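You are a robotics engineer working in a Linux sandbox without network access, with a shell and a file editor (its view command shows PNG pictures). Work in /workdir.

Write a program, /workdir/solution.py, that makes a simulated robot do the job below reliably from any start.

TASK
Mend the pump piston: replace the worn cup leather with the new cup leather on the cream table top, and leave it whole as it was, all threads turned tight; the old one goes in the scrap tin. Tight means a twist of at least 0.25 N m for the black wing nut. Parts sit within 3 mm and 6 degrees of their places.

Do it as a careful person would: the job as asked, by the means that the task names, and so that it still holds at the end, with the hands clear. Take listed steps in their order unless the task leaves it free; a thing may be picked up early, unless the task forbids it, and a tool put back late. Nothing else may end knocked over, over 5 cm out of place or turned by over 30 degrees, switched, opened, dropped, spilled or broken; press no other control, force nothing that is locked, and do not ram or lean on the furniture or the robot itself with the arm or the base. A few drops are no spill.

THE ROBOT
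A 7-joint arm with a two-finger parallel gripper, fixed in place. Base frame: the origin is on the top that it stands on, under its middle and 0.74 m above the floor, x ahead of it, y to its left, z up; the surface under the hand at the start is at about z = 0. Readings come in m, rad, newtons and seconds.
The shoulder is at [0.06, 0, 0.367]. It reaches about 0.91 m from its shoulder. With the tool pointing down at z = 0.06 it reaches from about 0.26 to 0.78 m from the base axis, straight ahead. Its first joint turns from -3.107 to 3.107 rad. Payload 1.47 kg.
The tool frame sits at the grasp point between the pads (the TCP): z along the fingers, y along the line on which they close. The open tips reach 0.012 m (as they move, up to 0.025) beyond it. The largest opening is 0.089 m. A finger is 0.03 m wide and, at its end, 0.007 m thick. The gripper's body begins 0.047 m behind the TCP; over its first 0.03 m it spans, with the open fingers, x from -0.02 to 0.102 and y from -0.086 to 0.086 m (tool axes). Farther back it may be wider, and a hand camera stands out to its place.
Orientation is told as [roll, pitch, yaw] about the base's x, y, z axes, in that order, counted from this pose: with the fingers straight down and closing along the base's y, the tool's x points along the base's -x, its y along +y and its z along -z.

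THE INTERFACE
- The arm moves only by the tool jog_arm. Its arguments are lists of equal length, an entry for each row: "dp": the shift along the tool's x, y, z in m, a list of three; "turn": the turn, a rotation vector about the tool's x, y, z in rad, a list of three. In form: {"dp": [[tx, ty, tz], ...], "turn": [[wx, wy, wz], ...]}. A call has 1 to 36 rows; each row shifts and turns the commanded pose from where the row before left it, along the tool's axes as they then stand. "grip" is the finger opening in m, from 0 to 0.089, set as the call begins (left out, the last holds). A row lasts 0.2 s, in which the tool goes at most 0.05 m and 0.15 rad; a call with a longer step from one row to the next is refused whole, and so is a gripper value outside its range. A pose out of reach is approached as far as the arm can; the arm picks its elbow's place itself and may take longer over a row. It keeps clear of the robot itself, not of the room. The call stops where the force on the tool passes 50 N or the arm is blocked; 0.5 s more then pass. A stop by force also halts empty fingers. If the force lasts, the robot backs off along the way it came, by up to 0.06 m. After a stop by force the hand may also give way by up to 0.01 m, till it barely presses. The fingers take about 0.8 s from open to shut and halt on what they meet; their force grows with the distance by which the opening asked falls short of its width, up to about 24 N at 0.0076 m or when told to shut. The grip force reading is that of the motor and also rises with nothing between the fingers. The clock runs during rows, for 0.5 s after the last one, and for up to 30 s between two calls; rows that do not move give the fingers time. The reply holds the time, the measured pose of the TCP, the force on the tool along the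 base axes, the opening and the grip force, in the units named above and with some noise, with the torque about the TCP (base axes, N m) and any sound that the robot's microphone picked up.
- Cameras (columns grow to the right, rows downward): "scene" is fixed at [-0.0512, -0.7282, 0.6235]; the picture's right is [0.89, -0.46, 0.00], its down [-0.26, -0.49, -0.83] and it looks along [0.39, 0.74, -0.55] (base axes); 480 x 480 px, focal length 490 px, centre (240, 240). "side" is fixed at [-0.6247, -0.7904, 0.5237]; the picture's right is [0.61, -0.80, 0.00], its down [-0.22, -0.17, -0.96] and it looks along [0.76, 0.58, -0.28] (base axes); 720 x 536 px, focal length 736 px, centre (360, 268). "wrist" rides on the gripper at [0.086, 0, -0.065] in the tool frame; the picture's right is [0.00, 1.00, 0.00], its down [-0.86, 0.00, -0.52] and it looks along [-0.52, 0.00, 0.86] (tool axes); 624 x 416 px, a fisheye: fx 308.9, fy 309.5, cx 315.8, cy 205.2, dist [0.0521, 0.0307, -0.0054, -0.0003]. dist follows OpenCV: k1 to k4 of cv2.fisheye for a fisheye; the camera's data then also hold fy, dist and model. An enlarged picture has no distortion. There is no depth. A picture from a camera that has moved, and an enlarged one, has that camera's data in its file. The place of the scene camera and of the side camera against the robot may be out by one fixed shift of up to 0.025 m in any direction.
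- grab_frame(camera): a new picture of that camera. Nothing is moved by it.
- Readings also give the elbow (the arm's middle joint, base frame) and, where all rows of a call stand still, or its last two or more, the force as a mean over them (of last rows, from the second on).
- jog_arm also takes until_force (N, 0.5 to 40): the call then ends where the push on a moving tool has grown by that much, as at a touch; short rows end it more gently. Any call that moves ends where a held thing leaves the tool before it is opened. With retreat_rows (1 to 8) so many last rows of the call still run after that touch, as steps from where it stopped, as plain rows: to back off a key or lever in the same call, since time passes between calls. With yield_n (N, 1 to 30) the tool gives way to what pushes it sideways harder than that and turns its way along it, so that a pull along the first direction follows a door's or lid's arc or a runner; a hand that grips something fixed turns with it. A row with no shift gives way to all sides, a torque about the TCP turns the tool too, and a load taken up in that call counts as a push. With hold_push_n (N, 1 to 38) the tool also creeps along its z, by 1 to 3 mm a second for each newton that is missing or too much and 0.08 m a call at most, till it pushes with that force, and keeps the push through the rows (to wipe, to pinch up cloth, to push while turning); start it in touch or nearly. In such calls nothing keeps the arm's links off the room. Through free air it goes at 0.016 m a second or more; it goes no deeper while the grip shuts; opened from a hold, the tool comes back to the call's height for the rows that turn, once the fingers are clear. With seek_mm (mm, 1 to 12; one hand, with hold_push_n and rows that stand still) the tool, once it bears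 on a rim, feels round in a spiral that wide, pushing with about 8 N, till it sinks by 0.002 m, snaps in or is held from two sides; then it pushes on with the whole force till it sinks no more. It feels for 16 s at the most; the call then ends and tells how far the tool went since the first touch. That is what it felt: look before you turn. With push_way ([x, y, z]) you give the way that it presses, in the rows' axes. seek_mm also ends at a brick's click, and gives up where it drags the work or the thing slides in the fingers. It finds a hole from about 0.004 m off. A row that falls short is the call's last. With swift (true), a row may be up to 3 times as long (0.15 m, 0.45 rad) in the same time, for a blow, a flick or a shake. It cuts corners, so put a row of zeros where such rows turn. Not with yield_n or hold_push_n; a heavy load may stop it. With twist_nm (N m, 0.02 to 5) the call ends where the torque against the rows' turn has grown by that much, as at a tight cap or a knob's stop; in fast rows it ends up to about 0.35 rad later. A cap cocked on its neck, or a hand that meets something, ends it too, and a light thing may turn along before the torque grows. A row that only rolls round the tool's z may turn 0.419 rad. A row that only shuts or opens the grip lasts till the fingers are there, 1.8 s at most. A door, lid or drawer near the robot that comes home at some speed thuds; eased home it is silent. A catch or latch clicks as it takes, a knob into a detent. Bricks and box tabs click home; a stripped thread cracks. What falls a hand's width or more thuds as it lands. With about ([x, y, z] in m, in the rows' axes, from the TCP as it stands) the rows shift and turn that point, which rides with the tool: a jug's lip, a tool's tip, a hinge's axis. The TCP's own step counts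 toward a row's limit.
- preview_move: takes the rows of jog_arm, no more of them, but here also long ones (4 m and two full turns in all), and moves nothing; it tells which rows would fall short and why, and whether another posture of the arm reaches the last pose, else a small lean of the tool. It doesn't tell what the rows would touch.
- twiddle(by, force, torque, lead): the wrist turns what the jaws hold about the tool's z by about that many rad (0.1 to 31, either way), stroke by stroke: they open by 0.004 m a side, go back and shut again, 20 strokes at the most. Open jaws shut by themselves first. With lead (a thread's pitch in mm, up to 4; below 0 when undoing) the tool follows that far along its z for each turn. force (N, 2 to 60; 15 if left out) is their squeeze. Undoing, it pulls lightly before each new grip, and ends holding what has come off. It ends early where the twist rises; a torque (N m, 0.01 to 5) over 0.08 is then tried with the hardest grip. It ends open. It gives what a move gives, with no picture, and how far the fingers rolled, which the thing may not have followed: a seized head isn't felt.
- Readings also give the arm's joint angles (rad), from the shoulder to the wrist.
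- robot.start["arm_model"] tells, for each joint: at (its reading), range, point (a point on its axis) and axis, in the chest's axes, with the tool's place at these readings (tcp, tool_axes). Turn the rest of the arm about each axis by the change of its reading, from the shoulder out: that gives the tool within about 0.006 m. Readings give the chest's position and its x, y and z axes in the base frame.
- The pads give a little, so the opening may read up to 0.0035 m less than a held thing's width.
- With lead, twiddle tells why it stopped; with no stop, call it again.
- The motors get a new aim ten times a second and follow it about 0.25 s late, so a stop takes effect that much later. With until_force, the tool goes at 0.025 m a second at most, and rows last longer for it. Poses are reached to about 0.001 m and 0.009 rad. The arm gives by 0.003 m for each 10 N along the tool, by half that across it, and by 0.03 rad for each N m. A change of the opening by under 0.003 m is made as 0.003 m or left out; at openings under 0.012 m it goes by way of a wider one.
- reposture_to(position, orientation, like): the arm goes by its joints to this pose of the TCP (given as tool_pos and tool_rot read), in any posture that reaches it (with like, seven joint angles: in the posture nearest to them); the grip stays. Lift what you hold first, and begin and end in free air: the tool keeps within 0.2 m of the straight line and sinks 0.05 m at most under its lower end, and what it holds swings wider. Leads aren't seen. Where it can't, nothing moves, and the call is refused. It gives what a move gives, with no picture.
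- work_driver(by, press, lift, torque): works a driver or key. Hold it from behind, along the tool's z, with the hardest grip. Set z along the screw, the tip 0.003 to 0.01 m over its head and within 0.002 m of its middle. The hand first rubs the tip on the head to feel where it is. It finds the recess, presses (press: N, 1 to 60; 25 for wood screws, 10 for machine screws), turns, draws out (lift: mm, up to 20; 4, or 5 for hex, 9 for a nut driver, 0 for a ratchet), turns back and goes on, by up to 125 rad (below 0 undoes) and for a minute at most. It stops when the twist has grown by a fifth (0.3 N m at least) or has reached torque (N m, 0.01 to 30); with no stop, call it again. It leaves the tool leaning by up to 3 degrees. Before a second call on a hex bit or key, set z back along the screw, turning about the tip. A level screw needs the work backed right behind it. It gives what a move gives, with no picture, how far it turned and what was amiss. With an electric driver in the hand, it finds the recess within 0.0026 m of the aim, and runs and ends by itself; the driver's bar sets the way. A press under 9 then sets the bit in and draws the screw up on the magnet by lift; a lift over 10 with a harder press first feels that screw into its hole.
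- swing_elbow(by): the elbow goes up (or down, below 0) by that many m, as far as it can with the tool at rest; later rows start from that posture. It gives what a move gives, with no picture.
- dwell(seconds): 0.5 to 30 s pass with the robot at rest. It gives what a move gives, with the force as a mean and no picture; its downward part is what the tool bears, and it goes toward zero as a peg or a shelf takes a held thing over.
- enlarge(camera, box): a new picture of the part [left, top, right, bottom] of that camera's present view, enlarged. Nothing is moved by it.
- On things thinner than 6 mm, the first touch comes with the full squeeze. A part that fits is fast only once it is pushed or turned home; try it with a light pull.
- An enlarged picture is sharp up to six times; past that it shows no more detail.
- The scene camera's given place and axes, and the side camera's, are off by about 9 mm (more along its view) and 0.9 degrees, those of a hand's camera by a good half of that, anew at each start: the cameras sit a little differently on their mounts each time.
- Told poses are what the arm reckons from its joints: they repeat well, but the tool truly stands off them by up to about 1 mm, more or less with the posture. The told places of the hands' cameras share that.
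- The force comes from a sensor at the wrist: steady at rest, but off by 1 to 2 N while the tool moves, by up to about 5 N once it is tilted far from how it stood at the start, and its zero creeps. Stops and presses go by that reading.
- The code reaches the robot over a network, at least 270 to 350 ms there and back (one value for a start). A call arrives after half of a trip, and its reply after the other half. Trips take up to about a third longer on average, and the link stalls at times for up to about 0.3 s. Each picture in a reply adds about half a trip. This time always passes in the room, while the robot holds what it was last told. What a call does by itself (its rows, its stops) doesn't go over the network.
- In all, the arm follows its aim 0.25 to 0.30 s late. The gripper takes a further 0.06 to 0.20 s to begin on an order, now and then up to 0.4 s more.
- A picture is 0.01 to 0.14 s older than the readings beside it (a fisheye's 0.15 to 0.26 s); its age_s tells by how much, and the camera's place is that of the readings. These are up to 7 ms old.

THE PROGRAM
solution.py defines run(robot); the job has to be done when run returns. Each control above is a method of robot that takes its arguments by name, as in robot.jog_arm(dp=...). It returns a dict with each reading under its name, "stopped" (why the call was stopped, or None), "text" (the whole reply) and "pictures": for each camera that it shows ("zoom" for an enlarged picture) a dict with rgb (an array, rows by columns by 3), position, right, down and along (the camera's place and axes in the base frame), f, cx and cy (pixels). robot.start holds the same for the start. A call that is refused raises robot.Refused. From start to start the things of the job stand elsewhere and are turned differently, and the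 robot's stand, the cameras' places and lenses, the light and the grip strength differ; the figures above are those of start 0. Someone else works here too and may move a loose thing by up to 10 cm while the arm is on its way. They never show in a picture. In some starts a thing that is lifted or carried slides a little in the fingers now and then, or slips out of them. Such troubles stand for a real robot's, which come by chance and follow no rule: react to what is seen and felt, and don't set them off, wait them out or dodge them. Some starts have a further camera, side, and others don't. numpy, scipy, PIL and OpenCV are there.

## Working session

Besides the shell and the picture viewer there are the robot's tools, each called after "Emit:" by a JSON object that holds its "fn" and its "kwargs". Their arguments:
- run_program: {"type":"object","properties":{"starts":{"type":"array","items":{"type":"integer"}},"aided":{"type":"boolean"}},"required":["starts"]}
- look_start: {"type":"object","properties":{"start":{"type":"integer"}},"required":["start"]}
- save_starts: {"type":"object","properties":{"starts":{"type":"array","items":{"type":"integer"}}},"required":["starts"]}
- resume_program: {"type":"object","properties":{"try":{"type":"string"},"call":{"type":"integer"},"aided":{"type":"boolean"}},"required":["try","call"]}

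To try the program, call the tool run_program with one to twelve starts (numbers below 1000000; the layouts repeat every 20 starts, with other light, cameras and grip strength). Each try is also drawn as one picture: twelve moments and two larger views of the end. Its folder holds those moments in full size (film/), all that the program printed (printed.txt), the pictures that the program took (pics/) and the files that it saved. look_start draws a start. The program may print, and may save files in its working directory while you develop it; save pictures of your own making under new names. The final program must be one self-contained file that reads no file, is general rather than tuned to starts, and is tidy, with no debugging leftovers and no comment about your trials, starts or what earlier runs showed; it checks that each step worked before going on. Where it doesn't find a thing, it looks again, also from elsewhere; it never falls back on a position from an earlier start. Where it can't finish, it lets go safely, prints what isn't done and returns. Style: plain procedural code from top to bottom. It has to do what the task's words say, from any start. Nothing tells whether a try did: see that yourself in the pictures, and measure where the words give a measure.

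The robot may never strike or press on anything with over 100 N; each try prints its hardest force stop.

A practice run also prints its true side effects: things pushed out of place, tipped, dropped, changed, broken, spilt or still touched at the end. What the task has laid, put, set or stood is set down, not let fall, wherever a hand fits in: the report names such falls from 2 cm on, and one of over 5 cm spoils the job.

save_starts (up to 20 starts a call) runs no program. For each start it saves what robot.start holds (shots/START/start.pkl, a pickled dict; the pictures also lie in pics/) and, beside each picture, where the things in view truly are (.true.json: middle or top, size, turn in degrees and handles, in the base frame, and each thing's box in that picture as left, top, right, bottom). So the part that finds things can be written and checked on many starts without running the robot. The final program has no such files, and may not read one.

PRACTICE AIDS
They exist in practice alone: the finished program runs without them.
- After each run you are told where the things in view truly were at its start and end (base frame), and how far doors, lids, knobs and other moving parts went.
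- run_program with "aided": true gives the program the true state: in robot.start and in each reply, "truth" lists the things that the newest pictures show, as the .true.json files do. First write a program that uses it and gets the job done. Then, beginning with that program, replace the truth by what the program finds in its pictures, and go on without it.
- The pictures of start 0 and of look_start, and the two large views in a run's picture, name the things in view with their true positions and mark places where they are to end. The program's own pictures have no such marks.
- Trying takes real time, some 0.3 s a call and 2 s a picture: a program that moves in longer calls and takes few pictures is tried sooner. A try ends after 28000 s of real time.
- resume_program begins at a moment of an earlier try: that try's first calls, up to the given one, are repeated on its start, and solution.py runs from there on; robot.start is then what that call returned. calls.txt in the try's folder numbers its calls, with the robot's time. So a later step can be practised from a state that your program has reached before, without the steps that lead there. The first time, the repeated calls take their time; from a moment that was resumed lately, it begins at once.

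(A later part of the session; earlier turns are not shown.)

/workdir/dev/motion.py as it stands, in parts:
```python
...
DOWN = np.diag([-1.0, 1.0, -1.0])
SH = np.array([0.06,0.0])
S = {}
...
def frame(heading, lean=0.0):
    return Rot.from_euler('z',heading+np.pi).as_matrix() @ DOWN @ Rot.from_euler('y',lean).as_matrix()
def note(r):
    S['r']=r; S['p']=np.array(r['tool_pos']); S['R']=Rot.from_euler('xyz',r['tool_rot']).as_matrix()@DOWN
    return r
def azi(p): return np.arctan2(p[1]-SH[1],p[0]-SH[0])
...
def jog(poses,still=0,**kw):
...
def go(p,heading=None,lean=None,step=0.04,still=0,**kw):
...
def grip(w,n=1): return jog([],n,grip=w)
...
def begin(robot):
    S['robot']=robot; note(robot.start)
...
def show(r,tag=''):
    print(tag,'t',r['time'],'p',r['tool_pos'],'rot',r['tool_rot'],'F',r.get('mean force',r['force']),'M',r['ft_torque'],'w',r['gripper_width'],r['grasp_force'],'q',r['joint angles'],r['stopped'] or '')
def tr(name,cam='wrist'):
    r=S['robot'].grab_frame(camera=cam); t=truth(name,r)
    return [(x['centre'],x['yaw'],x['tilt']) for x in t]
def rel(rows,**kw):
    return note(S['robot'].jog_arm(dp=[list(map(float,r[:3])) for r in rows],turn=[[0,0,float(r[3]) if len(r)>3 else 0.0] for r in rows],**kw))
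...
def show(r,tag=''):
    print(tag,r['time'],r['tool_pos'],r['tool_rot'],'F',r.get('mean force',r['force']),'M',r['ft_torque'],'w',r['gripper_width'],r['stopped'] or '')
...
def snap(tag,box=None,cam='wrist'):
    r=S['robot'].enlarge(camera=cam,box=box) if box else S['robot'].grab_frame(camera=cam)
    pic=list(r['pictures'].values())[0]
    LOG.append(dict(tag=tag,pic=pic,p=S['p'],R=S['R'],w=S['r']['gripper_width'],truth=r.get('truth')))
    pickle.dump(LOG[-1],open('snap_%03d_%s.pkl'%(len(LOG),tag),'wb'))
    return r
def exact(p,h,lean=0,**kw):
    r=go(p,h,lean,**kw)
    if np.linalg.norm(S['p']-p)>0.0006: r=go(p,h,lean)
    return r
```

Emit:
{"fn": "resume_program", "kwargs": {"try": "007_start0", "call": 111, "aided": true}}

```text
start 0: the program ran to its end; ended at 410 s after 97 calls; force stops 0; side effects: gal piston nut is still touched; picture: runs/008_start0/film.png
truly, at the start (base frame, m): valve cage middle [0.34, -0.25, 0.028], turned -90.0 degrees; cup leather middle [0.221, -0.172, 0.008], turned 17.0 degrees; brass spacer middle [0.34, -0.25, 0.057], turned -90.0 degrees; cup leather middle [0.34, -0.25, 0.077], turned -90.0 degrees; iron keeper middle [0.34, -0.25, 0.086], turned -90.0 degrees; black wing nut middle [0.34, -0.25, 0.108], turned -90.0 degrees; worn cup leather middle [0.34, -0.25, 0.048], turned -90.0 degrees; scrap tin top [0.242, 0.02, 0.004], turned -86.0 degrees; pump piston leaflet middle [0.555, -0.252, 0.133], turned -97.0 degrees; scrap tin middle [0.242, 0.02, 0.018], turned -86.0 degrees
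truly, at the end (base frame, m): valve cage middle [0.34, -0.25, 0.028], turned -90.0 degrees; cup leather middle [0.34, -0.25, 0.048], turned 24.0 degrees; brass spacer middle [0.34, -0.25, 0.057], turned -91.0 degrees; cup leather middle [0.34, -0.249, 0.078], turned -88.0 degrees; iron keeper middle [0.341, -0.25, 0.086], turned -86.0 degrees; black wing nut middle [0.343, -0.251, 0.123], turned -140.0 degrees; worn cup leather middle [0.243, 0.02, 0.012], turned -43.0 degrees; scrap tin top [0.242, 0.02, 0.004], turned -86.0 degrees; pump piston leaflet middle [0.555, -0.252, 0.133], turned -97.0 degrees; scrap tin middle [0.242, 0.02, 0.018], turned -86.0 degrees; tallow pot middle [0.34, -0.68, 0.031], turned -90.0 degrees
s asked; the commanded pose now lies on the row's line, as far along as the tool got
nut foot 0.1126 [([0.341, -0.253, 0.123], 130.0, 1)]
push 376.3 [0.3407, -0.25, 0.1409] [-0.002, -0.002, -1.272] F [-1.87, 0.5, 5.12] M [0.06, 0.02, 0.02] w 0.0212 
turn 378.0 [0.341, -0.2508, 0.1404] [0.0, 0.0, -2.059] F [-1.86, -0.82, 5.83] M [-0.01, 0.04, 0.02] w 0.0212 
[([0.34, -0.254, 0.123], 85.0, 0)]
pull 380.2 [0.34, -0.2504, 0.1435] [0.002, 0.002, -2.056] F [-0.28, 0.17, -0.51] M [0.0, -0.03, 0.01] w 0.0212 
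push 381.9 [0.34, -0.2507, 0.1406] [0.0, 0.002, -2.054] F [-1.66, 0.42, 3.65] M [0.03, 0.01, 0.01] w 0.0212 
turn 383.6 [0.3414, -0.2509, 0.1405] [0.002, -0.002, -2.843] F [-0.73, -0.68, 4.72] M [-0.02, -0.02, 0.01] w 0.0212 
[([0.34, -0.253, 0.123], 40.0, 1)]
pull 385.8 [0.3401, -0.2499, 0.1434] [0.0, -0.002, -2.842] F [-0.26, 0.01, -0.54] M [0.0, -0.03, 0.01] w 0.0212 
push 387.5 [0.3402, -0.2502, 0.1405] [0.0, -0.004, -2.84] F [-2.47, 0.81, 5.13] M [0.05, 0.03, 0.02] w 0.0212 
turn 389.2 [0.341, -0.2497, 0.1386] [-0.002, -0.002, 2.656] F [1.71, 0.76, 0.81] M [0.02, -0.12, 0.0] w 0.0212 
[([0.339, -0.25, 0.121], -5.0, 1)]
pull 391.4 [0.3409, -0.2504, 0.1431] [-0.002, -0.002, 2.656] F [-0.28, 0.07, -0.54] M [-0.02, -0.04, 0.01] w 0.0212 
push 393.1 [0.3411, -0.2499, 0.1383] [-0.004, -0.002, 2.656] F [0.36, 0.78, -0.17] M [0.02, -0.06, 0.01] w 0.0212 
turn 394.7 [0.3404, -0.2505, 0.1374] [0.0, -0.004, 1.871] F [-0.21, 0.04, -0.42] M [-0.02, -0.04, 0.01] w 0.0212 
[([0.34, -0.25, 0.12], -50.0, 1)]
pull 397.0 [0.3408, -0.2503, 0.1427] [-0.002, -0.004, 1.871] F [-0.29, 0.07, -0.5] M [0.0, -0.02, 0.01] w 0.0212 
push 398.6 [0.3404, -0.2503, 0.1379] [-0.002, -0.004, 1.871] F [-0.26, 0.02, -0.59] M [0.0, -0.03, 0.01] w 0.0212 
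turn 400.3 [0.3396, -0.2502, 0.1374] [0.007, 0.0, 1.086] F [-2.69, -0.84, -0.66] M [-0.04, 0.04, 0.01] w 0.0212 
[([0.341, -0.25, 0.12], -95.0, 1)]
pull 402.5 [0.3404, -0.2501, 0.1428] [0.003, -0.002, 1.089] F [-0.27, 0.12, -0.45] M [-0.02, -0.03, 0.01] w 0.0212 
push 404.2 [0.3398, -0.2502, 0.1373] [0.005, 0.0, 1.089] F [-2.02, -0.39, -0.56] M [-0.04, 0.01, 0.01] w 0.0212 
turn 405.9 [0.3386, -0.2493, 0.137] [0.007, 0.002, 0.305] F [-5.76, 0.44, -0.13] M [0.0, 0.1, 0.01] w 0.0212 
[([0.341, -0.25, 0.119], -140.0, 1)]
pull 408.1 [0.3403, -0.2505, 0.1426] [0.005, -0.002, 0.299] F [-0.22, 0.02, -0.52] M [-0.03, -0.01, 0.01] w 0.0212 
push 409.8 [0.3407, -0.2504, 0.1401] [0.007, -0.002, 0.298] F [-2.49, 1.05, 6.6] M [0.04, 0.06, 0.02] w 0.0212
```

```bash
cd /workdir; cat $(ls -d runs/* | tail -1)/printed.txt | cut -c1-220 | grep -v -e '^chest' -e '^elbow' -e '^joint'
```

```text
at cup leather 257.8 [0.221, -0.1721, 0.0291] [-0.005, 0.003, 1.323] F [-0.2, 0.1, 0.2] M [-0.03, -0.03, 0.01] w 0.072 
shut 259.7 [0.2211, -0.1718, 0.0296] [-0.005, 0.002, 1.323] F [-0.25, 0.11, 0.68] M [-0.02, -0.04, 0.0] w 0.0527 
8.6
[[0.341, -0.251, 0.132], [0.22, -0.33, 0.008]]
probe 268.0 [0.3399, -0.2506, 0.1315] [0.004, 0.002, 1.414] F [-0.4, 0.0, 0.2] M [0.01, -0.05, 0.0] w 0.0527 
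seat 272.5 [0.34, -0.2509, 0.068] [0.004, 0.002, 1.414] F [-0.2, 0.0, 0.2] M [-0.01, -0.02, 0.0] w 0.0524 stopped in row 17: the force on the tool changed by as much as was asked; the commanded pose now lies on the row's
seat err -0.0015999999999999973
[([0.34, -0.251, 0.048], 25.0, 0), ([0.22, -0.33, 0.008], -113.0, 0)]
at brass spacer 281.6 [0.2009, -0.4407, 0.0356] [0.0, 0.004, 0.878] F [-0.3, 0.0, 0.4] M [0.01, -0.04, 0.0] w 0.0625 
shut 283.5 [0.2009, -0.4407, 0.0358] [0.0, 0.003, 0.885] F [-0.19, -0.07, 0.52] M [-0.01, -0.09, -0.01] w 0.0455 
24.6
[[0.34, -0.25, 0.137]]
probe 292.6 [0.3409, -0.2497, 0.1378] [-0.005, -0.002, 1.412] F [-0.4, -0.1, -1.9] M [-0.01, -0.01, 0.0] w 0.0455 
seat 294.5 [0.3407, -0.2493, 0.1265] [-0.002, 0.0, 1.412] F [-0.6, -0.2, -2.2] M [0.0, -0.02, 0.0] w 0.0455 stopped in row 5: the force on the tool changed by as much as was asked; the commanded pose now lies on the row'
seat err 0.046700000000000005
[([0.341, -0.249, 0.104], -90.0, 0)]
at cup leather 303.9 [0.2205, -0.3296, 0.0265] [-0.007, 0.0, 1.024] F [-0.3, 0.2, 0.4] M [-0.03, -0.04, 0.01] w 0.0724 
shut 306.3 [0.2205, -0.3296, 0.0269] [-0.005, 0.0, 1.019] F [-0.37, 0.14, 0.77] M [-0.02, -0.07, 0.01] w 0.0527 
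7.9
[[0.34, -0.251, 0.048], [0.34, -0.25, 0.133]]
probe 313.9 [0.3418, -0.2499, 0.1392] [-0.002, -0.002, 1.414] F [-0.1, 0.1, 0.7] M [-0.03, -0.02, 0.0] w 0.0527 stopped in row 3: the force on the tool changed by as much as was asked; the commanded pose now lies on the 
seek 322.9 [0.3395, -0.2481, 0.0892] [0.002, 0.012, 1.41] F [-0.61, -0.11, 4.42] M [-0.04, -0.04, 0.0] w 0.0527 stopped in row 3: it sank and bears again, or is held from two sides; the commanded pose is now the measured
time: 322.9
tool_pos: [0.3395, -0.2481, 0.0892]
tool_rot: [0.002, 0.012, 1.41]
force: [-0.6, 0.3, 1.4]
mean force: [-0.61, -0.11, 4.42]
ft_torque: [-0.04, -0.04, 0.0]
gripper_width: 0.0527
grasp_force: 6.6
the tool went since the first touch: [-0.0024, 0.0017, -0.0499]
stopped in row 3: it sank and bears again, or is held from two sides; the commanded pose is now the measured one
seat 324.3 [0.34, -0.2482, 0.0886] [0.002, 0.012, 1.41] F [-0.3, 0.1, 0.2] M [-0.02, -0.03, 0.01] w 0.0524 stopped in row 1: the force on the tool changed by as much as was asked; the commanded pose now lies on the row's
seat err -0.008300000000000009
[([0.34, -0.25, 0.048], 24.0, 0), ([0.34, -0.25, 0.078], -88.0, 0)]
at iron keeper 334.1 [0.3292, -0.4004, 0.0362] [-0.001, 0.003, 1.164] F [-0.3, 0.0, 0.5] M [0.0, -0.04, 0.01] w 0.0619 
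shut 336.0 [0.3292, -0.4004, 0.0364] [-0.001, 0.003, 1.164] F [-0.26, 0.06, 0.62] M [0.0, -0.06, 0.01] w 0.0455 
23.9
[[0.34, -0.25, 0.137]]
probe 342.7 [0.3434, -0.2493, 0.1495] [0.0, -0.007, 1.414] F [-0.4, 0.1, -2.0] M [-0.02, -0.06, 0.01] w 0.0455 stopped in row 4: the force on the tool changed by as much as was asked; the commanded pose now lies on the r
seek 349.9 [0.3405, -0.2493, 0.1101] [0.0, -0.003, 1.414] F [-0.65, 0.12, 2.33] M [0.0, -0.06, 0.01] w 0.0452 stopped in row 3: it sank and bears again, or is held from two sides; the commanded pose is now the measured o
time: 349.9
tool_pos: [0.3405, -0.2493, 0.1101]
tool_rot: [0.0, -0.003, 1.414]
force: [-0.4, 0.1, -1.8]
mean force: [-0.65, 0.12, 2.33]
ft_torque: [0.0, -0.06, 0.01]
gripper_width: 0.0452
grasp_force: 23.2
the tool went since the first touch: [-0.0033, -0.0001, -0.039]
stopped in row 3: it sank and bears again, or is held from two sides; the commanded pose is now the measured one
seat 351.3 [0.3407, -0.2497, 0.11] [0.0, -0.003, 1.414] F [-0.4, 0.0, -2.2] M [0.0, -0.05, 0.01] w 0.0452 stopped in row 1: the force on the tool changed by as much as was asked; the commanded pose now lies on the row's 
seat err -0.0003999999999999976
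[([0.341, -0.25, 0.086], -86.0, 0)]
at nut 360.9 [0.3607, -0.0894, 0.0282] [0.002, 0.005, 2.369] F [-0.3, 0.0, 0.4] M [0.0, -0.04, 0.01] w 0.05 
shut 363.0 [0.3607, -0.0896, 0.0283] [0.002, 0.005, 2.365] F [-0.22, 0.11, 0.35] M [-0.01, -0.03, 0.01] w 0.0212 
[([0.341, -0.254, 0.134], 130.0, 0)]
probe 374.1 [0.3407, -0.25, 0.1409] [-0.002, -0.003, -1.272] F [-0.2, -0.1, 0.4] M [0.02, -0.04, 0.01] w 0.0212 stopped in row 4: the force on the tool changed by as much as was asked; the commanded pose now lies on the 
nut foot 0.1126 [([0.341, -0.253, 0.123], 130.0, 1)]
push 376.3 [0.3407, -0.25, 0.1409] [-0.002, -0.002, -1.272] F [-1.87, 0.5, 5.12] M [0.06, 0.02, 0.02] w 0.0212 
turn 378.0 [0.341, -0.2508, 0.1404] [0.0, 0.0, -2.059] F [-1.86, -0.82, 5.83] M [-0.01, 0.04, 0.02] w 0.0212 
[([0.34, -0.254, 0.123], 85.0, 0)]
pull 380.2 [0.34, -0.2504, 0.1435] [0.002, 0.002, -2.056] F [-0.28, 0.17, -0.51] M [0.0, -0.03, 0.01] w 0.0212 
push 381.9 [0.34, -0.2507, 0.1406] [0.0, 0.002, -2.054] F [-1.66, 0.42, 3.65] M [0.03, 0.01, 0.01] w 0.0212 
turn 383.6 [0.3414, -0.2509, 0.1405] [0.002, -0.002, -2.843] F [-0.73, -0.68, 4.72] M [-0.02, -0.02, 0.01] w 0.0212 
[([0.34, -0.253, 0.123], 40.0, 1)]
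pull 385.8 [0.3401, -0.2499, 0.1434] [0.0, -0.002, -2.842] F [-0.26, 0.01, -0.54] M [0.0, -0.03, 0.01] w 0.0212 
push 387.5 [0.3402, -0.2502, 0.1405] [0.0, -0.004, -2.84] F [-2.47, 0.81, 5.13] M [0.05, 0.03, 0.02] w 0.0212 
turn 389.2 [0.341, -0.2497, 0.1386] [-0.002, -0.002, 2.656] F [1.71, 0.76, 0.81] M [0.02, -0.12, 0.0] w 0.0212 
[([0.339, -0.25, 0.121], -5.0, 1)]
pull 391.4 [0.3409, -0.2504, 0.1431] [-0.002, -0.002, 2.656] F [-0.28, 0.07, -0.54] M [-0.02, -0.04, 0.01] w 0.0212 
push 393.1 [0.3411, -0.2499, 0.1383] [-0.004, -0.002, 2.656] F [0.36, 0.78, -0.17] M [0.02, -0.06, 0.01] w 0.0212 
turn 394.7 [0.3404, -0.2505, 0.1374] [0.0, -0.004, 1.871] F [-0.21, 0.04, -0.42] M [-0.02, -0.04, 0.01] w 0.0212 
[([0.34, -0.25, 0.12], -50.0, 1)]
pull 397.0 [0.3408, -0.2503, 0.1427] [-0.002, -0.004, 1.871] F [-0.29, 0.07, -0.5] M [0.0, -0.02, 0.01] w 0.0212 
push 398.6 [0.3404, -0.2503, 0.1379] [-0.002, -0.004, 1.871] F [-0.26, 0.02, -0.59] M [0.0, -0.03, 0.01] w 0.0212 
turn 400.3 [0.3396, -0.2502, 0.1374] [0.007, 0.0, 1.086] F [-2.69, -0.84, -0.66] M [-0.04, 0.04, 0.01] w 0.0212 
[([0.341, -0.25, 0.12], -95.0, 1)]
pull 402.5 [0.3404, -0.2501, 0.1428] [0.003, -0.002, 1.089] F [-0.27, 0.12, -0.45] M [-0.02, -0.03, 0.01] w 0.0212 
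push 404.2 [0.3398, -0.2502, 0.1373] [0.005, 0.0, 1.089] F [-2.02, -0.39, -0.56] M [-0.04, 0.01, 0.01] w 0.0212 
turn 405.9 [0.3386, -0.2493, 0.137] [0.007, 0.002, 0.305] F [-5.76, 0.44, -0.13] M [0.0, 0.1, 0.01] w 0.0212 
[([0.341, -0.25, 0.119], -140.0, 1)]
pull 408.1 [0.3403, -0.2505, 0.1426] [0.005, -0.002, 0.299] F [-0.22, 0.02, -0.52] M [-0.03, -0.01, 0.01] w 0.0212 
push 409.8 [0.3407, -0.2504, 0.1401] [0.007, -0.002, 0.298] F [-2.49, 1.05, 6.6] M [0.04, 0.06, 0.02] w 0.0212 
```

```bash
cd /workdir; tail -2 runs/008_start0/calls.txt; cat dev/motion.py > solution.py; cat >> solution.py <<'EOF'
def run(robot):
    begin(robot)
    c=np.array([0.34,-0.25]); a=azi(c)
    show(S['r'],'begin')
    r=rel([Z]*3,hold_push_n=6,seek_mm=5); show(r,'seek'); print(tr('black wing nut'))
    for k in range(4):
        r=rel([[0,0,0,np.pi/16]]*2+[Z]*2,hold_push_n=5); show(r,'turn'); print(tr('black wing nut'))
        r=rel([[0,0,-0.004]]+[Z]*3); show(r,'pull')
        r=rel([[0,0,0.004]]+[Z]*3); show(r,'push')
    r=grip(0.068); print(tr('black wing nut'))
    for k in range(20):
        t=tr('black wing nut')[0]
        h=np.radians(t[1])-np.pi/8
        while h<a-0.3: h+=np.pi
        while h>a+np.pi-0.3: h-=np.pi
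        exact([*c,t[0][2]+0.0175],h)
        r=rel([Z]+[[0,0,0.000875/16,np.pi/16]]*16+[Z]*2,grip=0.0,twist_nm=0.3); show(r,'turn'); print(tr('black wing nut'))
        if r['stopped']: break
        grip(0.068)
    for k in range(25):
        r=rel([[0,0,0,0.04]]); show(r,'more')
        if 'crack' in r['text'] or 'sound' in r['text']: print(r['text']); break
    print(tr('black wing nut'))
    grip(0.068); go([*c,0.2])
EOF
```

```text
207 408.1 s jog_arm
208 409.8 s jog_arm
```

Emit:
{"fn": "resume_program", "kwargs": {"try": "008_start0", "call": 208, "aided": true}}

```text
start 0: the program ran to its end; ended at 671 s after 124 calls; force stops 0; side effects: none; picture: runs/009_start0/film.png
truly, at the start (base frame, m): valve cage middle [0.34, -0.25, 0.028], turned -90.0 degrees; cup leather middle [0.221, -0.172, 0.008], turned 17.0 degrees; brass spacer middle [0.34, -0.25, 0.057], turned -90.0 degrees; cup leather middle [0.34, -0.25, 0.077], turned -90.0 degrees; iron keeper middle [0.34, -0.25, 0.086], turned -90.0 degrees; black wing nut middle [0.34, -0.25, 0.108], turned -90.0 degrees; worn cup leather middle [0.34, -0.25, 0.048], turned -90.0 degrees; scrap tin top [0.242, 0.02, 0.004], turned -86.0 degrees; pump piston leaflet middle [0.555, -0.252, 0.133], turned -97.0 degrees; scrap tin middle [0.242, 0.02, 0.018], turned -86.0 degrees
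truly, at the end (base frame, m): valve cage middle [0.34, -0.25, 0.028], turned -90.0 degrees; cup leather middle [0.34, -0.25, 0.047], turned 24.0 degrees; brass spacer middle [0.34, -0.25, 0.057], turned -91.0 degrees; cup leather middle [0.34, -0.249, 0.077], turned -88.0 degrees; iron keeper middle [0.341, -0.25, 0.086], turned -87.0 degrees; black wing nut middle [0.34, -0.25, 0.108], turned 137.0 degrees; worn cup leather middle [0.243, 0.02, 0.012], turned -43.0 degrees; scrap tin top [0.242, 0.02, 0.004], turned -86.0 degrees; pump piston leaflet middle [0.555, -0.252, 0.133], turned -97.0 degrees; scrap tin middle [0.242, 0.02, 0.018], turned -86.0 degrees
6, 0.0, 0.34] w 0.0212 
more 644.8 [0.3402, -0.2494, 0.1255] [0.002, -0.004, 2.32] F [-1.3, 0.0, 0.6] M [0.0, -0.07, 0.45] w 0.0216 
more 645.9 [0.3401, -0.2493, 0.1255] [0.004, -0.004, 2.291] F [-1.8, 0.5, 2.4] M [0.01, 0.32, 0.7] w 0.022 
more 647.0 [0.3401, -0.2492, 0.1254] [0.004, -0.005, 2.264] F [-4.1, 0.5, 3.3] M [0.01, -0.06, 1.07] w 0.0229 
more 648.0 [0.3401, -0.2492, 0.1254] [0.005, -0.007, 2.22] F [-1.2, -0.2, 2.4] M [0.1, 0.48, 0.95] w 0.0229 
more 649.1 [0.3401, -0.2492, 0.1254] [0.005, -0.005, 2.19] F [-1.6, -0.7, -0.1] M [-0.06, -0.08, 1.34] w 0.0232 
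more 650.2 [0.3402, -0.2492, 0.1254] [0.004, -0.004, 2.152] F [-1.5, -0.7, -0.2] M [-0.12, -0.28, 1.35] w 0.0236 
more 651.3 [0.3406, -0.2494, 0.1253] [0.005, -0.005, 2.11] F [-2.2, -0.4, 1.4] M [-0.02, 0.03, 1.39] w 0.0252 
more 652.4 [0.3406, -0.2494, 0.1253] [0.007, -0.007, 2.076] F [-1.8, -0.7, 0.3] M [-0.11, -0.24, 1.5] w 0.0259 
more 653.5 [0.3404, -0.2494, 0.1252] [0.005, -0.003, 2.028] F [1.6, -2.4, 0.9] M [0.07, 0.18, 1.37] w 0.0268 
more 654.5 [0.3403, -0.2494, 0.1251] [0.005, -0.002, 1.993] F [-0.4, -1.5, 0.7] M [-0.03, -0.09, 1.52] w 0.0272 
more 655.6 [0.3406, -0.2496, 0.125] [0.005, -0.004, 1.957] F [-0.4, -1.7, 0.3] M [-0.01, -0.02, 1.7] w 0.0284 
more 656.7 [0.3404, -0.2495, 0.125] [0.004, -0.002, 1.925] F [0.6, -2.1, 0.8] M [0.05, 0.12, 1.74] w 0.0295 
more 657.8 [0.3401, -0.2493, 0.1249] [0.004, -0.002, 1.885] F [-1.7, -1.4, 1.7] M [0.14, 0.33, 1.84] w 0.0311 
more 658.8 [0.3402, -0.2494, 0.1249] [0.003, -0.002, 1.853] F [-2.3, -1.8, 0.3] M [0.03, 0.09, 2.05] w 0.0324 
more 659.9 [0.3404, -0.2495, 0.1248] [0.005, -0.002, 1.817] F [-0.4, -2.7, -0.1] M [-0.13, -0.2, 2.25] w 0.034 
more 661.0 [0.3402, -0.2493, 0.1248] [0.005, -0.001, 1.786] F [-3.5, -1.3, 2.3] M [0.1, 0.17, 2.38] w 0.0353 
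more 662.1 [0.3402, -0.2496, 0.1248] [0.005, -0.002, 1.74] F [-1.8, -2.5, -0.2] M [-0.3, -0.49, 2.31] w 0.0356 
more 663.2 [0.3403, -0.2496, 0.1248] [0.005, -0.002, 1.702] F [-1.8, -2.6, -0.2] M [-0.11, -0.19, 2.41] w 0.0364 
more 664.2 [0.3406, -0.2499, 0.1247] [0.007, -0.002, 1.659] F [-1.3, -3.2, 0.0] M [-0.05, 0.05, 2.32] w 0.0376 
more 665.3 [0.341, -0.2499, 0.1245] [0.01, 0.002, 1.635] F [-0.7, -4.0, -0.2] M [0.15, 0.28, 2.76] w 0.0389 
more 666.4 [0.3411, -0.25, 0.1245] [0.009, 0.004, 1.602] F [-1.0, -3.6, -0.3] M [-0.41, -0.49, 2.85] w 0.0396 
more 667.5 [0.3412, -0.2501, 0.1245] [0.007, 0.007, 1.56] F [0.5, -5.1, 0.0] M [-0.02, 0.13, 2.97] w 0.0403 
[([0.34, -0.25, 0.108], 137.0, 0)]
```

```bash
cd /workdir; cat $(ls -d runs/* | tail -1)/printed.txt | cut -c1-220 | grep -v -e '^chest' -e '^elbow' -e '^joint'
```

```text
begin 409.8 [0.3408, -0.2502, 0.1399] [0.007, -0.002, 0.299] F [-2.49, 1.05, 6.6] M [0.04, 0.06, 0.02] w 0.0212 
seek 418.1 [0.338, -0.2489, 0.1358] [-0.014, -0.004, 0.29] F [0.02, -0.77, 5.18] M [0.02, -0.03, 0.01] w 0.0212 stopped in row 3: it sank and bears again, or is held from two sides; the commanded pose is now the measured
[([0.34, -0.25, 0.118], -141.0, 0)]
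turn 420.3 [0.3379, -0.2484, 0.1355] [-0.011, -0.01, -0.101] F [-1.5, 1.14, 4.84] M [0.18, -0.04, 0.01] w 0.0212 
[([0.34, -0.25, 0.118], -163.0, 0)]
pull 422.5 [0.3379, -0.2484, 0.1355] [-0.012, -0.01, -0.101] F [4.31, -3.01, -10.86] M [-0.03, -0.07, 0.02] w 0.0212 
push 424.2 [0.3379, -0.2485, 0.1355] [-0.011, -0.009, -0.101] F [-1.76, 1.06, 3.83] M [0.03, -0.02, 0.01] w 0.0212 
turn 425.9 [0.3382, -0.2481, 0.1351] [-0.005, -0.014, -0.492] F [-0.15, 1.04, 0.39] M [0.11, -0.07, 0.01] w 0.0212 
[([0.34, -0.25, 0.118], 175.0, 0)]
pull 428.1 [0.3382, -0.248, 0.1352] [-0.005, -0.014, -0.492] F [4.66, -0.88, -10.26] M [0.01, -0.07, 0.01] w 0.0212 
push 429.7 [0.3382, -0.248, 0.1351] [-0.005, -0.014, -0.492] F [0.54, 3.06, 1.0] M [0.08, -0.06, 0.01] w 0.0212 
turn 430.9 [0.3381, -0.2482, 0.1349] [0.009, -0.012, -0.642] F [1.2, 6.3, 3.6] M [0.15, -0.12, 0.06] w 0.0212 
[([0.34, -0.25, 0.118], 166.0, 0)]
pull 433.1 [0.3382, -0.248, 0.1349] [0.004, -0.012, -0.649] F [4.14, 2.47, -6.93] M [0.09, -0.16, 0.06] w 0.0212 
push 434.8 [0.3382, -0.2481, 0.1349] [0.003, -0.012, -0.648] F [0.88, 6.02, 3.04] M [0.0, -0.03, 0.0] w 0.0212 
turn 435.9 [0.3382, -0.2481, 0.1349] [0.004, -0.014, -0.651] F [3.7, 6.9, 2.3] M [-0.01, 0.0, 0.06] w 0.0212 
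[([0.34, -0.25, 0.118], 166.0, 0)]
pull 438.1 [0.3382, -0.2481, 0.1349] [0.004, -0.014, -0.654] F [7.1, 3.39, -8.02] M [-0.04, -0.1, 0.04] w 0.0212 
push 439.8 [0.3381, -0.2481, 0.1349] [0.005, -0.014, -0.654] F [4.74, 6.36, -0.23] M [-0.03, -0.02, 0.04] w 0.0212 
[([0.34, -0.25, 0.118], 165.0, 0)]
turn 455.7 [0.339, -0.2491, 0.1346] [0.003, 0.0, -0.656] F [-2.09, 3.35, 3.69] M [0.05, 0.09, 0.03] w 0.0212 
[([0.34, -0.25, 0.117], -15.0, 0)]
turn 471.3 [0.3394, -0.2492, 0.1331] [0.005, 0.002, -0.656] F [-1.05, 3.36, 1.0] M [-0.11, 0.1, 0.06] w 0.0212 
[([0.34, -0.25, 0.116], 165.0, 0)]
turn 488.0 [0.3393, -0.2491, 0.1327] [0.003, 0.002, -0.651] F [2.34, 4.59, 0.47] M [-0.09, -0.04, 0.06] w 0.0212 
[([0.34, -0.25, 0.116], -15.0, 0)]
turn 503.2 [0.3389, -0.2486, 0.1327] [0.006, 0.008, -0.658] F [-3.28, 6.01, 4.92] M [0.03, 0.05, 0.06] w 0.0212 
[([0.34, -0.25, 0.115], 165.0, 0)]
turn 518.8 [0.3394, -0.2492, 0.1312] [0.007, 0.003, -0.653] F [1.11, 2.32, -0.05] M [-0.15, -0.03, 0.05] w 0.0212 
[([0.34, -0.25, 0.114], -15.0, 0)]
turn 534.6 [0.3389, -0.2489, 0.1304] [0.008, 0.009, -0.656] F [-2.07, 2.67, 3.47] M [0.0, 0.01, 0.06] w 0.0212 
[([0.34, -0.25, 0.113], 165.0, 0)]
turn 550.8 [0.339, -0.2488, 0.1297] [0.003, 0.003, -0.651] F [-1.75, 4.38, 2.65] M [0.01, 0.04, 0.02] w 0.0212 
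[([0.34, -0.25, 0.112], -15.0, 0)]
turn 566.5 [0.3397, -0.2494, 0.1282] [0.005, -0.002, -0.658] F [0.11, 2.84, 2.7] M [-0.14, -0.01, 0.06] w 0.0212 
[([0.34, -0.25, 0.111], 165.0, 0)]
turn 581.9 [0.3389, -0.2487, 0.1281] [0.008, 0.005, -0.658] F [-2.86, 5.39, 3.49] M [-0.05, 0.12, 0.02] w 0.0212 
[([0.34, -0.25, 0.11], -15.0, 0)]
turn 597.6 [0.3394, -0.2491, 0.1266] [0.003, 0.002, -0.66] F [-2.01, 3.08, 1.68] M [-0.07, 0.15, 0.04] w 0.0212 
[([0.34, -0.25, 0.109], 165.0, 0)]
turn 611.7 [0.3388, -0.2486, 0.1249] [0.0, 0.005, -0.647] F [-0.68, 4.17, 1.82] M [-0.05, 0.1, 0.06] w 0.0212 
[([0.34, -0.25, 0.109], -14.0, 0)]
turn 628.1 [0.3393, -0.2488, 0.1251] [0.002, 0.002, -0.637] F [-2.87, 1.93, 3.39] M [0.02, 0.06, 0.22] w 0.0212 
[([0.34, -0.25, 0.108], 167.0, 0)]
turn 640.0 [0.3403, -0.2495, 0.1254] [0.003, -0.002, 2.461] F [1.5, 0.7, -0.1] M [-0.04, -0.06, -0.19] w 0.022 stopped in row 3: the torque grew by the amount asked; the commanded pose is now the measured one
[([0.34, -0.25, 0.108], 159.0, 0)]
more 641.6 [0.3402, -0.2493, 0.1255] [0.003, -0.002, 2.43] F [0.4, 0.1, -0.1] M [-0.02, -0.04, -0.03] w 0.0216 
more 642.7 [0.3401, -0.2493, 0.1255] [0.003, -0.002, 2.395] F [-0.4, 0.0, 0.0] M [-0.03, -0.04, 0.17] w 0.0212 
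more 643.8 [0.3402, -0.2494, 0.1255] [0.003, -0.004, 2.359] F [-0.7, -0.1, 0.6] M [-0.06, 0.0, 0.34] w 0.0212 
more 644.8 [0.3402, -0.2494, 0.1255] [0.002, -0.004, 2.32] F [-1.3, 0.0, 0.6] M [0.0, -0.07, 0.45] w 0.0216 
more 645.9 [0.3401, -0.2493, 0.1255] [0.004, -0.004, 2.291] F [-1.8, 0.5, 2.4] M [0.01, 0.32, 0.7] w 0.022 
more 647.0 [0.3401, -0.2492, 0.1254] [0.004, -0.005, 2.264] F [-4.1, 0.5, 3.3] M [0.01, -0.06, 1.07] w 0.0229 
more 648.0 [0.3401, -0.2492, 0.1254] [0.005, -0.007, 2.22] F [-1.2, -0.2, 2.4] M [0.1, 0.48, 0.95] w 0.0229 
more 649.1 [0.3401, -0.2492, 0.1254] [0.005, -0.005, 2.19] F [-1.6, -0.7, -0.1] M [-0.06, -0.08, 1.34] w 0.0232 
more 650.2 [0.3402, -0.2492, 0.1254] [0.004, -0.004, 2.152] F [-1.5, -0.7, -0.2] M [-0.12, -0.28, 1.35] w 0.0236 
more 651.3 [0.3406, -0.2494, 0.1253] [0.005, -0.005, 2.11] F [-2.2, -0.4, 1.4] M [-0.02, 0.03, 1.39] w 0.0252 
more 652.4 [0.3406, -0.2494, 0.1253] [0.007, -0.007, 2.076] F [-1.8, -0.7, 0.3] M [-0.11, -0.24, 1.5] w 0.0259 
more 653.5 [0.3404, -0.2494, 0.1252] [0.005, -0.003, 2.028] F [1.6, -2.4, 0.9] M [0.07, 0.18, 1.37] w 0.0268 
more 654.5 [0.3403, -0.2494, 0.1251] [0.005, -0.002, 1.993] F [-0.4, -1.5, 0.7] M [-0.03, -0.09, 1.52] w 0.0272 
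more 655.6 [0.3406, -0.2496, 0.125] [0.005, -0.004, 1.957] F [-0.4, -1.7, 0.3] M [-0.01, -0.02, 1.7] w 0.0284 
more 656.7 [0.3404, -0.2495, 0.125] [0.004, -0.002, 1.925] F [0.6, -2.1, 0.8] M [0.05, 0.12, 1.74] w 0.0295 
more 657.8 [0.3401, -0.2493, 0.1249] [0.004, -0.002, 1.885] F [-1.7, -1.4, 1.7] M [0.14, 0.33, 1.84] w 0.0311 
more 658.8 [0.3402, -0.2494, 0.1249] [0.003, -0.002, 1.853] F [-2.3, -1.8, 0.3] M [0.03, 0.09, 2.05] w 0.0324 
more 659.9 [0.3404, -0.2495, 0.1248] [0.005, -0.002, 1.817] F [-0.4, -2.7, -0.1] M [-0.13, -0.2, 2.25] w 0.034 
more 661.0 [0.3402, -0.2493, 0.1248] [0.005, -0.001, 1.786] F [-3.5, -1.3, 2.3] M [0.1, 0.17, 2.38] w 0.0353 
more 662.1 [0.3402, -0.2496, 0.1248] [0.005, -0.002, 1.74] F [-1.8, -2.5, -0.2] M [-0.3, -0.49, 2.31] w 0.0356 
more 663.2 [0.3403, -0.2496, 0.1248] [0.005, -0.002, 1.702] F [-1.8, -2.6, -0.2] M [-0.11, -0.19, 2.41] w 0.0364 
more 664.2 [0.3406, -0.2499, 0.1247] [0.007, -0.002, 1.659] F [-1.3, -3.2, 0.0] M [-0.05, 0.05, 2.32] w 0.0376 
more 665.3 [0.341, -0.2499, 0.1245] [0.01, 0.002, 1.635] F [-0.7, -4.0, -0.2] M [0.15, 0.28, 2.76] w 0.0389 
more 666.4 [0.3411, -0.25, 0.1245] [0.009, 0.004, 1.602] F [-1.0, -3.6, -0.3] M [-0.41, -0.49, 2.85] w 0.0396 
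more 667.5 [0.3412, -0.2501, 0.1245] [0.007, 0.007, 1.56] F [0.5, -5.1, 0.0] M [-0.02, 0.13, 2.97] w 0.0403 
[([0.34, -0.25, 0.108], 137.0, 0)]
```

```bash
cd /workdir; cat dev/motion.py > solution.py; cat >> solution.py <<'EOF'
def at(a,r,z): return np.array([SH[0]+r*np.cos(a),r*np.sin(a),z])
def run(robot):
    begin(robot)
    t0=time.time()
    a=azi(S['p'])
    R=frame(a,0.75)
    rpy=Rot.from_matrix(R@DOWN).as_euler('xyz')
    jog([(S['p']+[0,0,0.03*(i+1)],S['R']) for i in range(int((0.43-S['p'][2])/0.03)+1)])
    r=note(robot.reposture_to(position=at(a,0.3,0.43).tolist(),orientation=rpy.tolist(),like=[a,-0.7,0,2.2,0,0.7,0]))
    show(r,'repost'); print(r['joint angles'])
    T={}
    for a in [-1.3,-0.45,0.4,1.25][::1 if a<0 else -1]:
        r=go(at(a,0.3,0.43),a,0.75,still=1); print(r['joint angles'],r['stopped'])
        r=snap('survey')
        for t in r['truth']:
            if 'centre' in t and (t['name']!='cup leather' or t['centre'][2]<0.02): T[t['name']]=np.array(t['centre'])
    c=T['valve cage']; a=azi(c)
    h=a-2.4
    go([c[0]-0.086*np.cos(h),c[1]-0.086*np.sin(h),0.3],h,0,still=1)
    snap('above',[170,0,460,290])
    for d in [-2.4,-0.8,0.8,2.4]:
        r=go([c[0],c[1],0.15],a+d,0,still=1); print(r['joint angles'],r['stopped'])
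        snap('calib',[190,100,440,350])
    go([c[0],c[1],0.2],a+1,0)
    c=T['cup leather']; a=azi(c)
    r=go([c[0],c[1],0.17],a+2,0,still=1); print(r['tool_pos'],c,r['stopped'])
    snap('leather',[170,20,460,310]); snap('leatherraw')
    for lean in [0,0.2,0.4]:
      for d in [0,2.9]:
        R=frame(a+d,lean if d==0 else -lean); p=np.array([c[0],c[1],0.028])
        pv=robot.preview_move(dp=[(S['R'].T@(p-S['p'])).tolist()],turn=[Rot.from_matrix(S['R'].T@R).as_rotvec().tolist()])
        print(lean,d,{k:v for k,v in pv.items() if k not in('truth','pictures','text')})
    c=T['scrap tin']; a=azi(c)
    go([*S['p'][:2],0.2])
    r=go([c[0],c[1],0.2],a+1,0,still=1)
    snap('tin')
    print(time.time()-t0)
EOF
```

```text
(no output)
```

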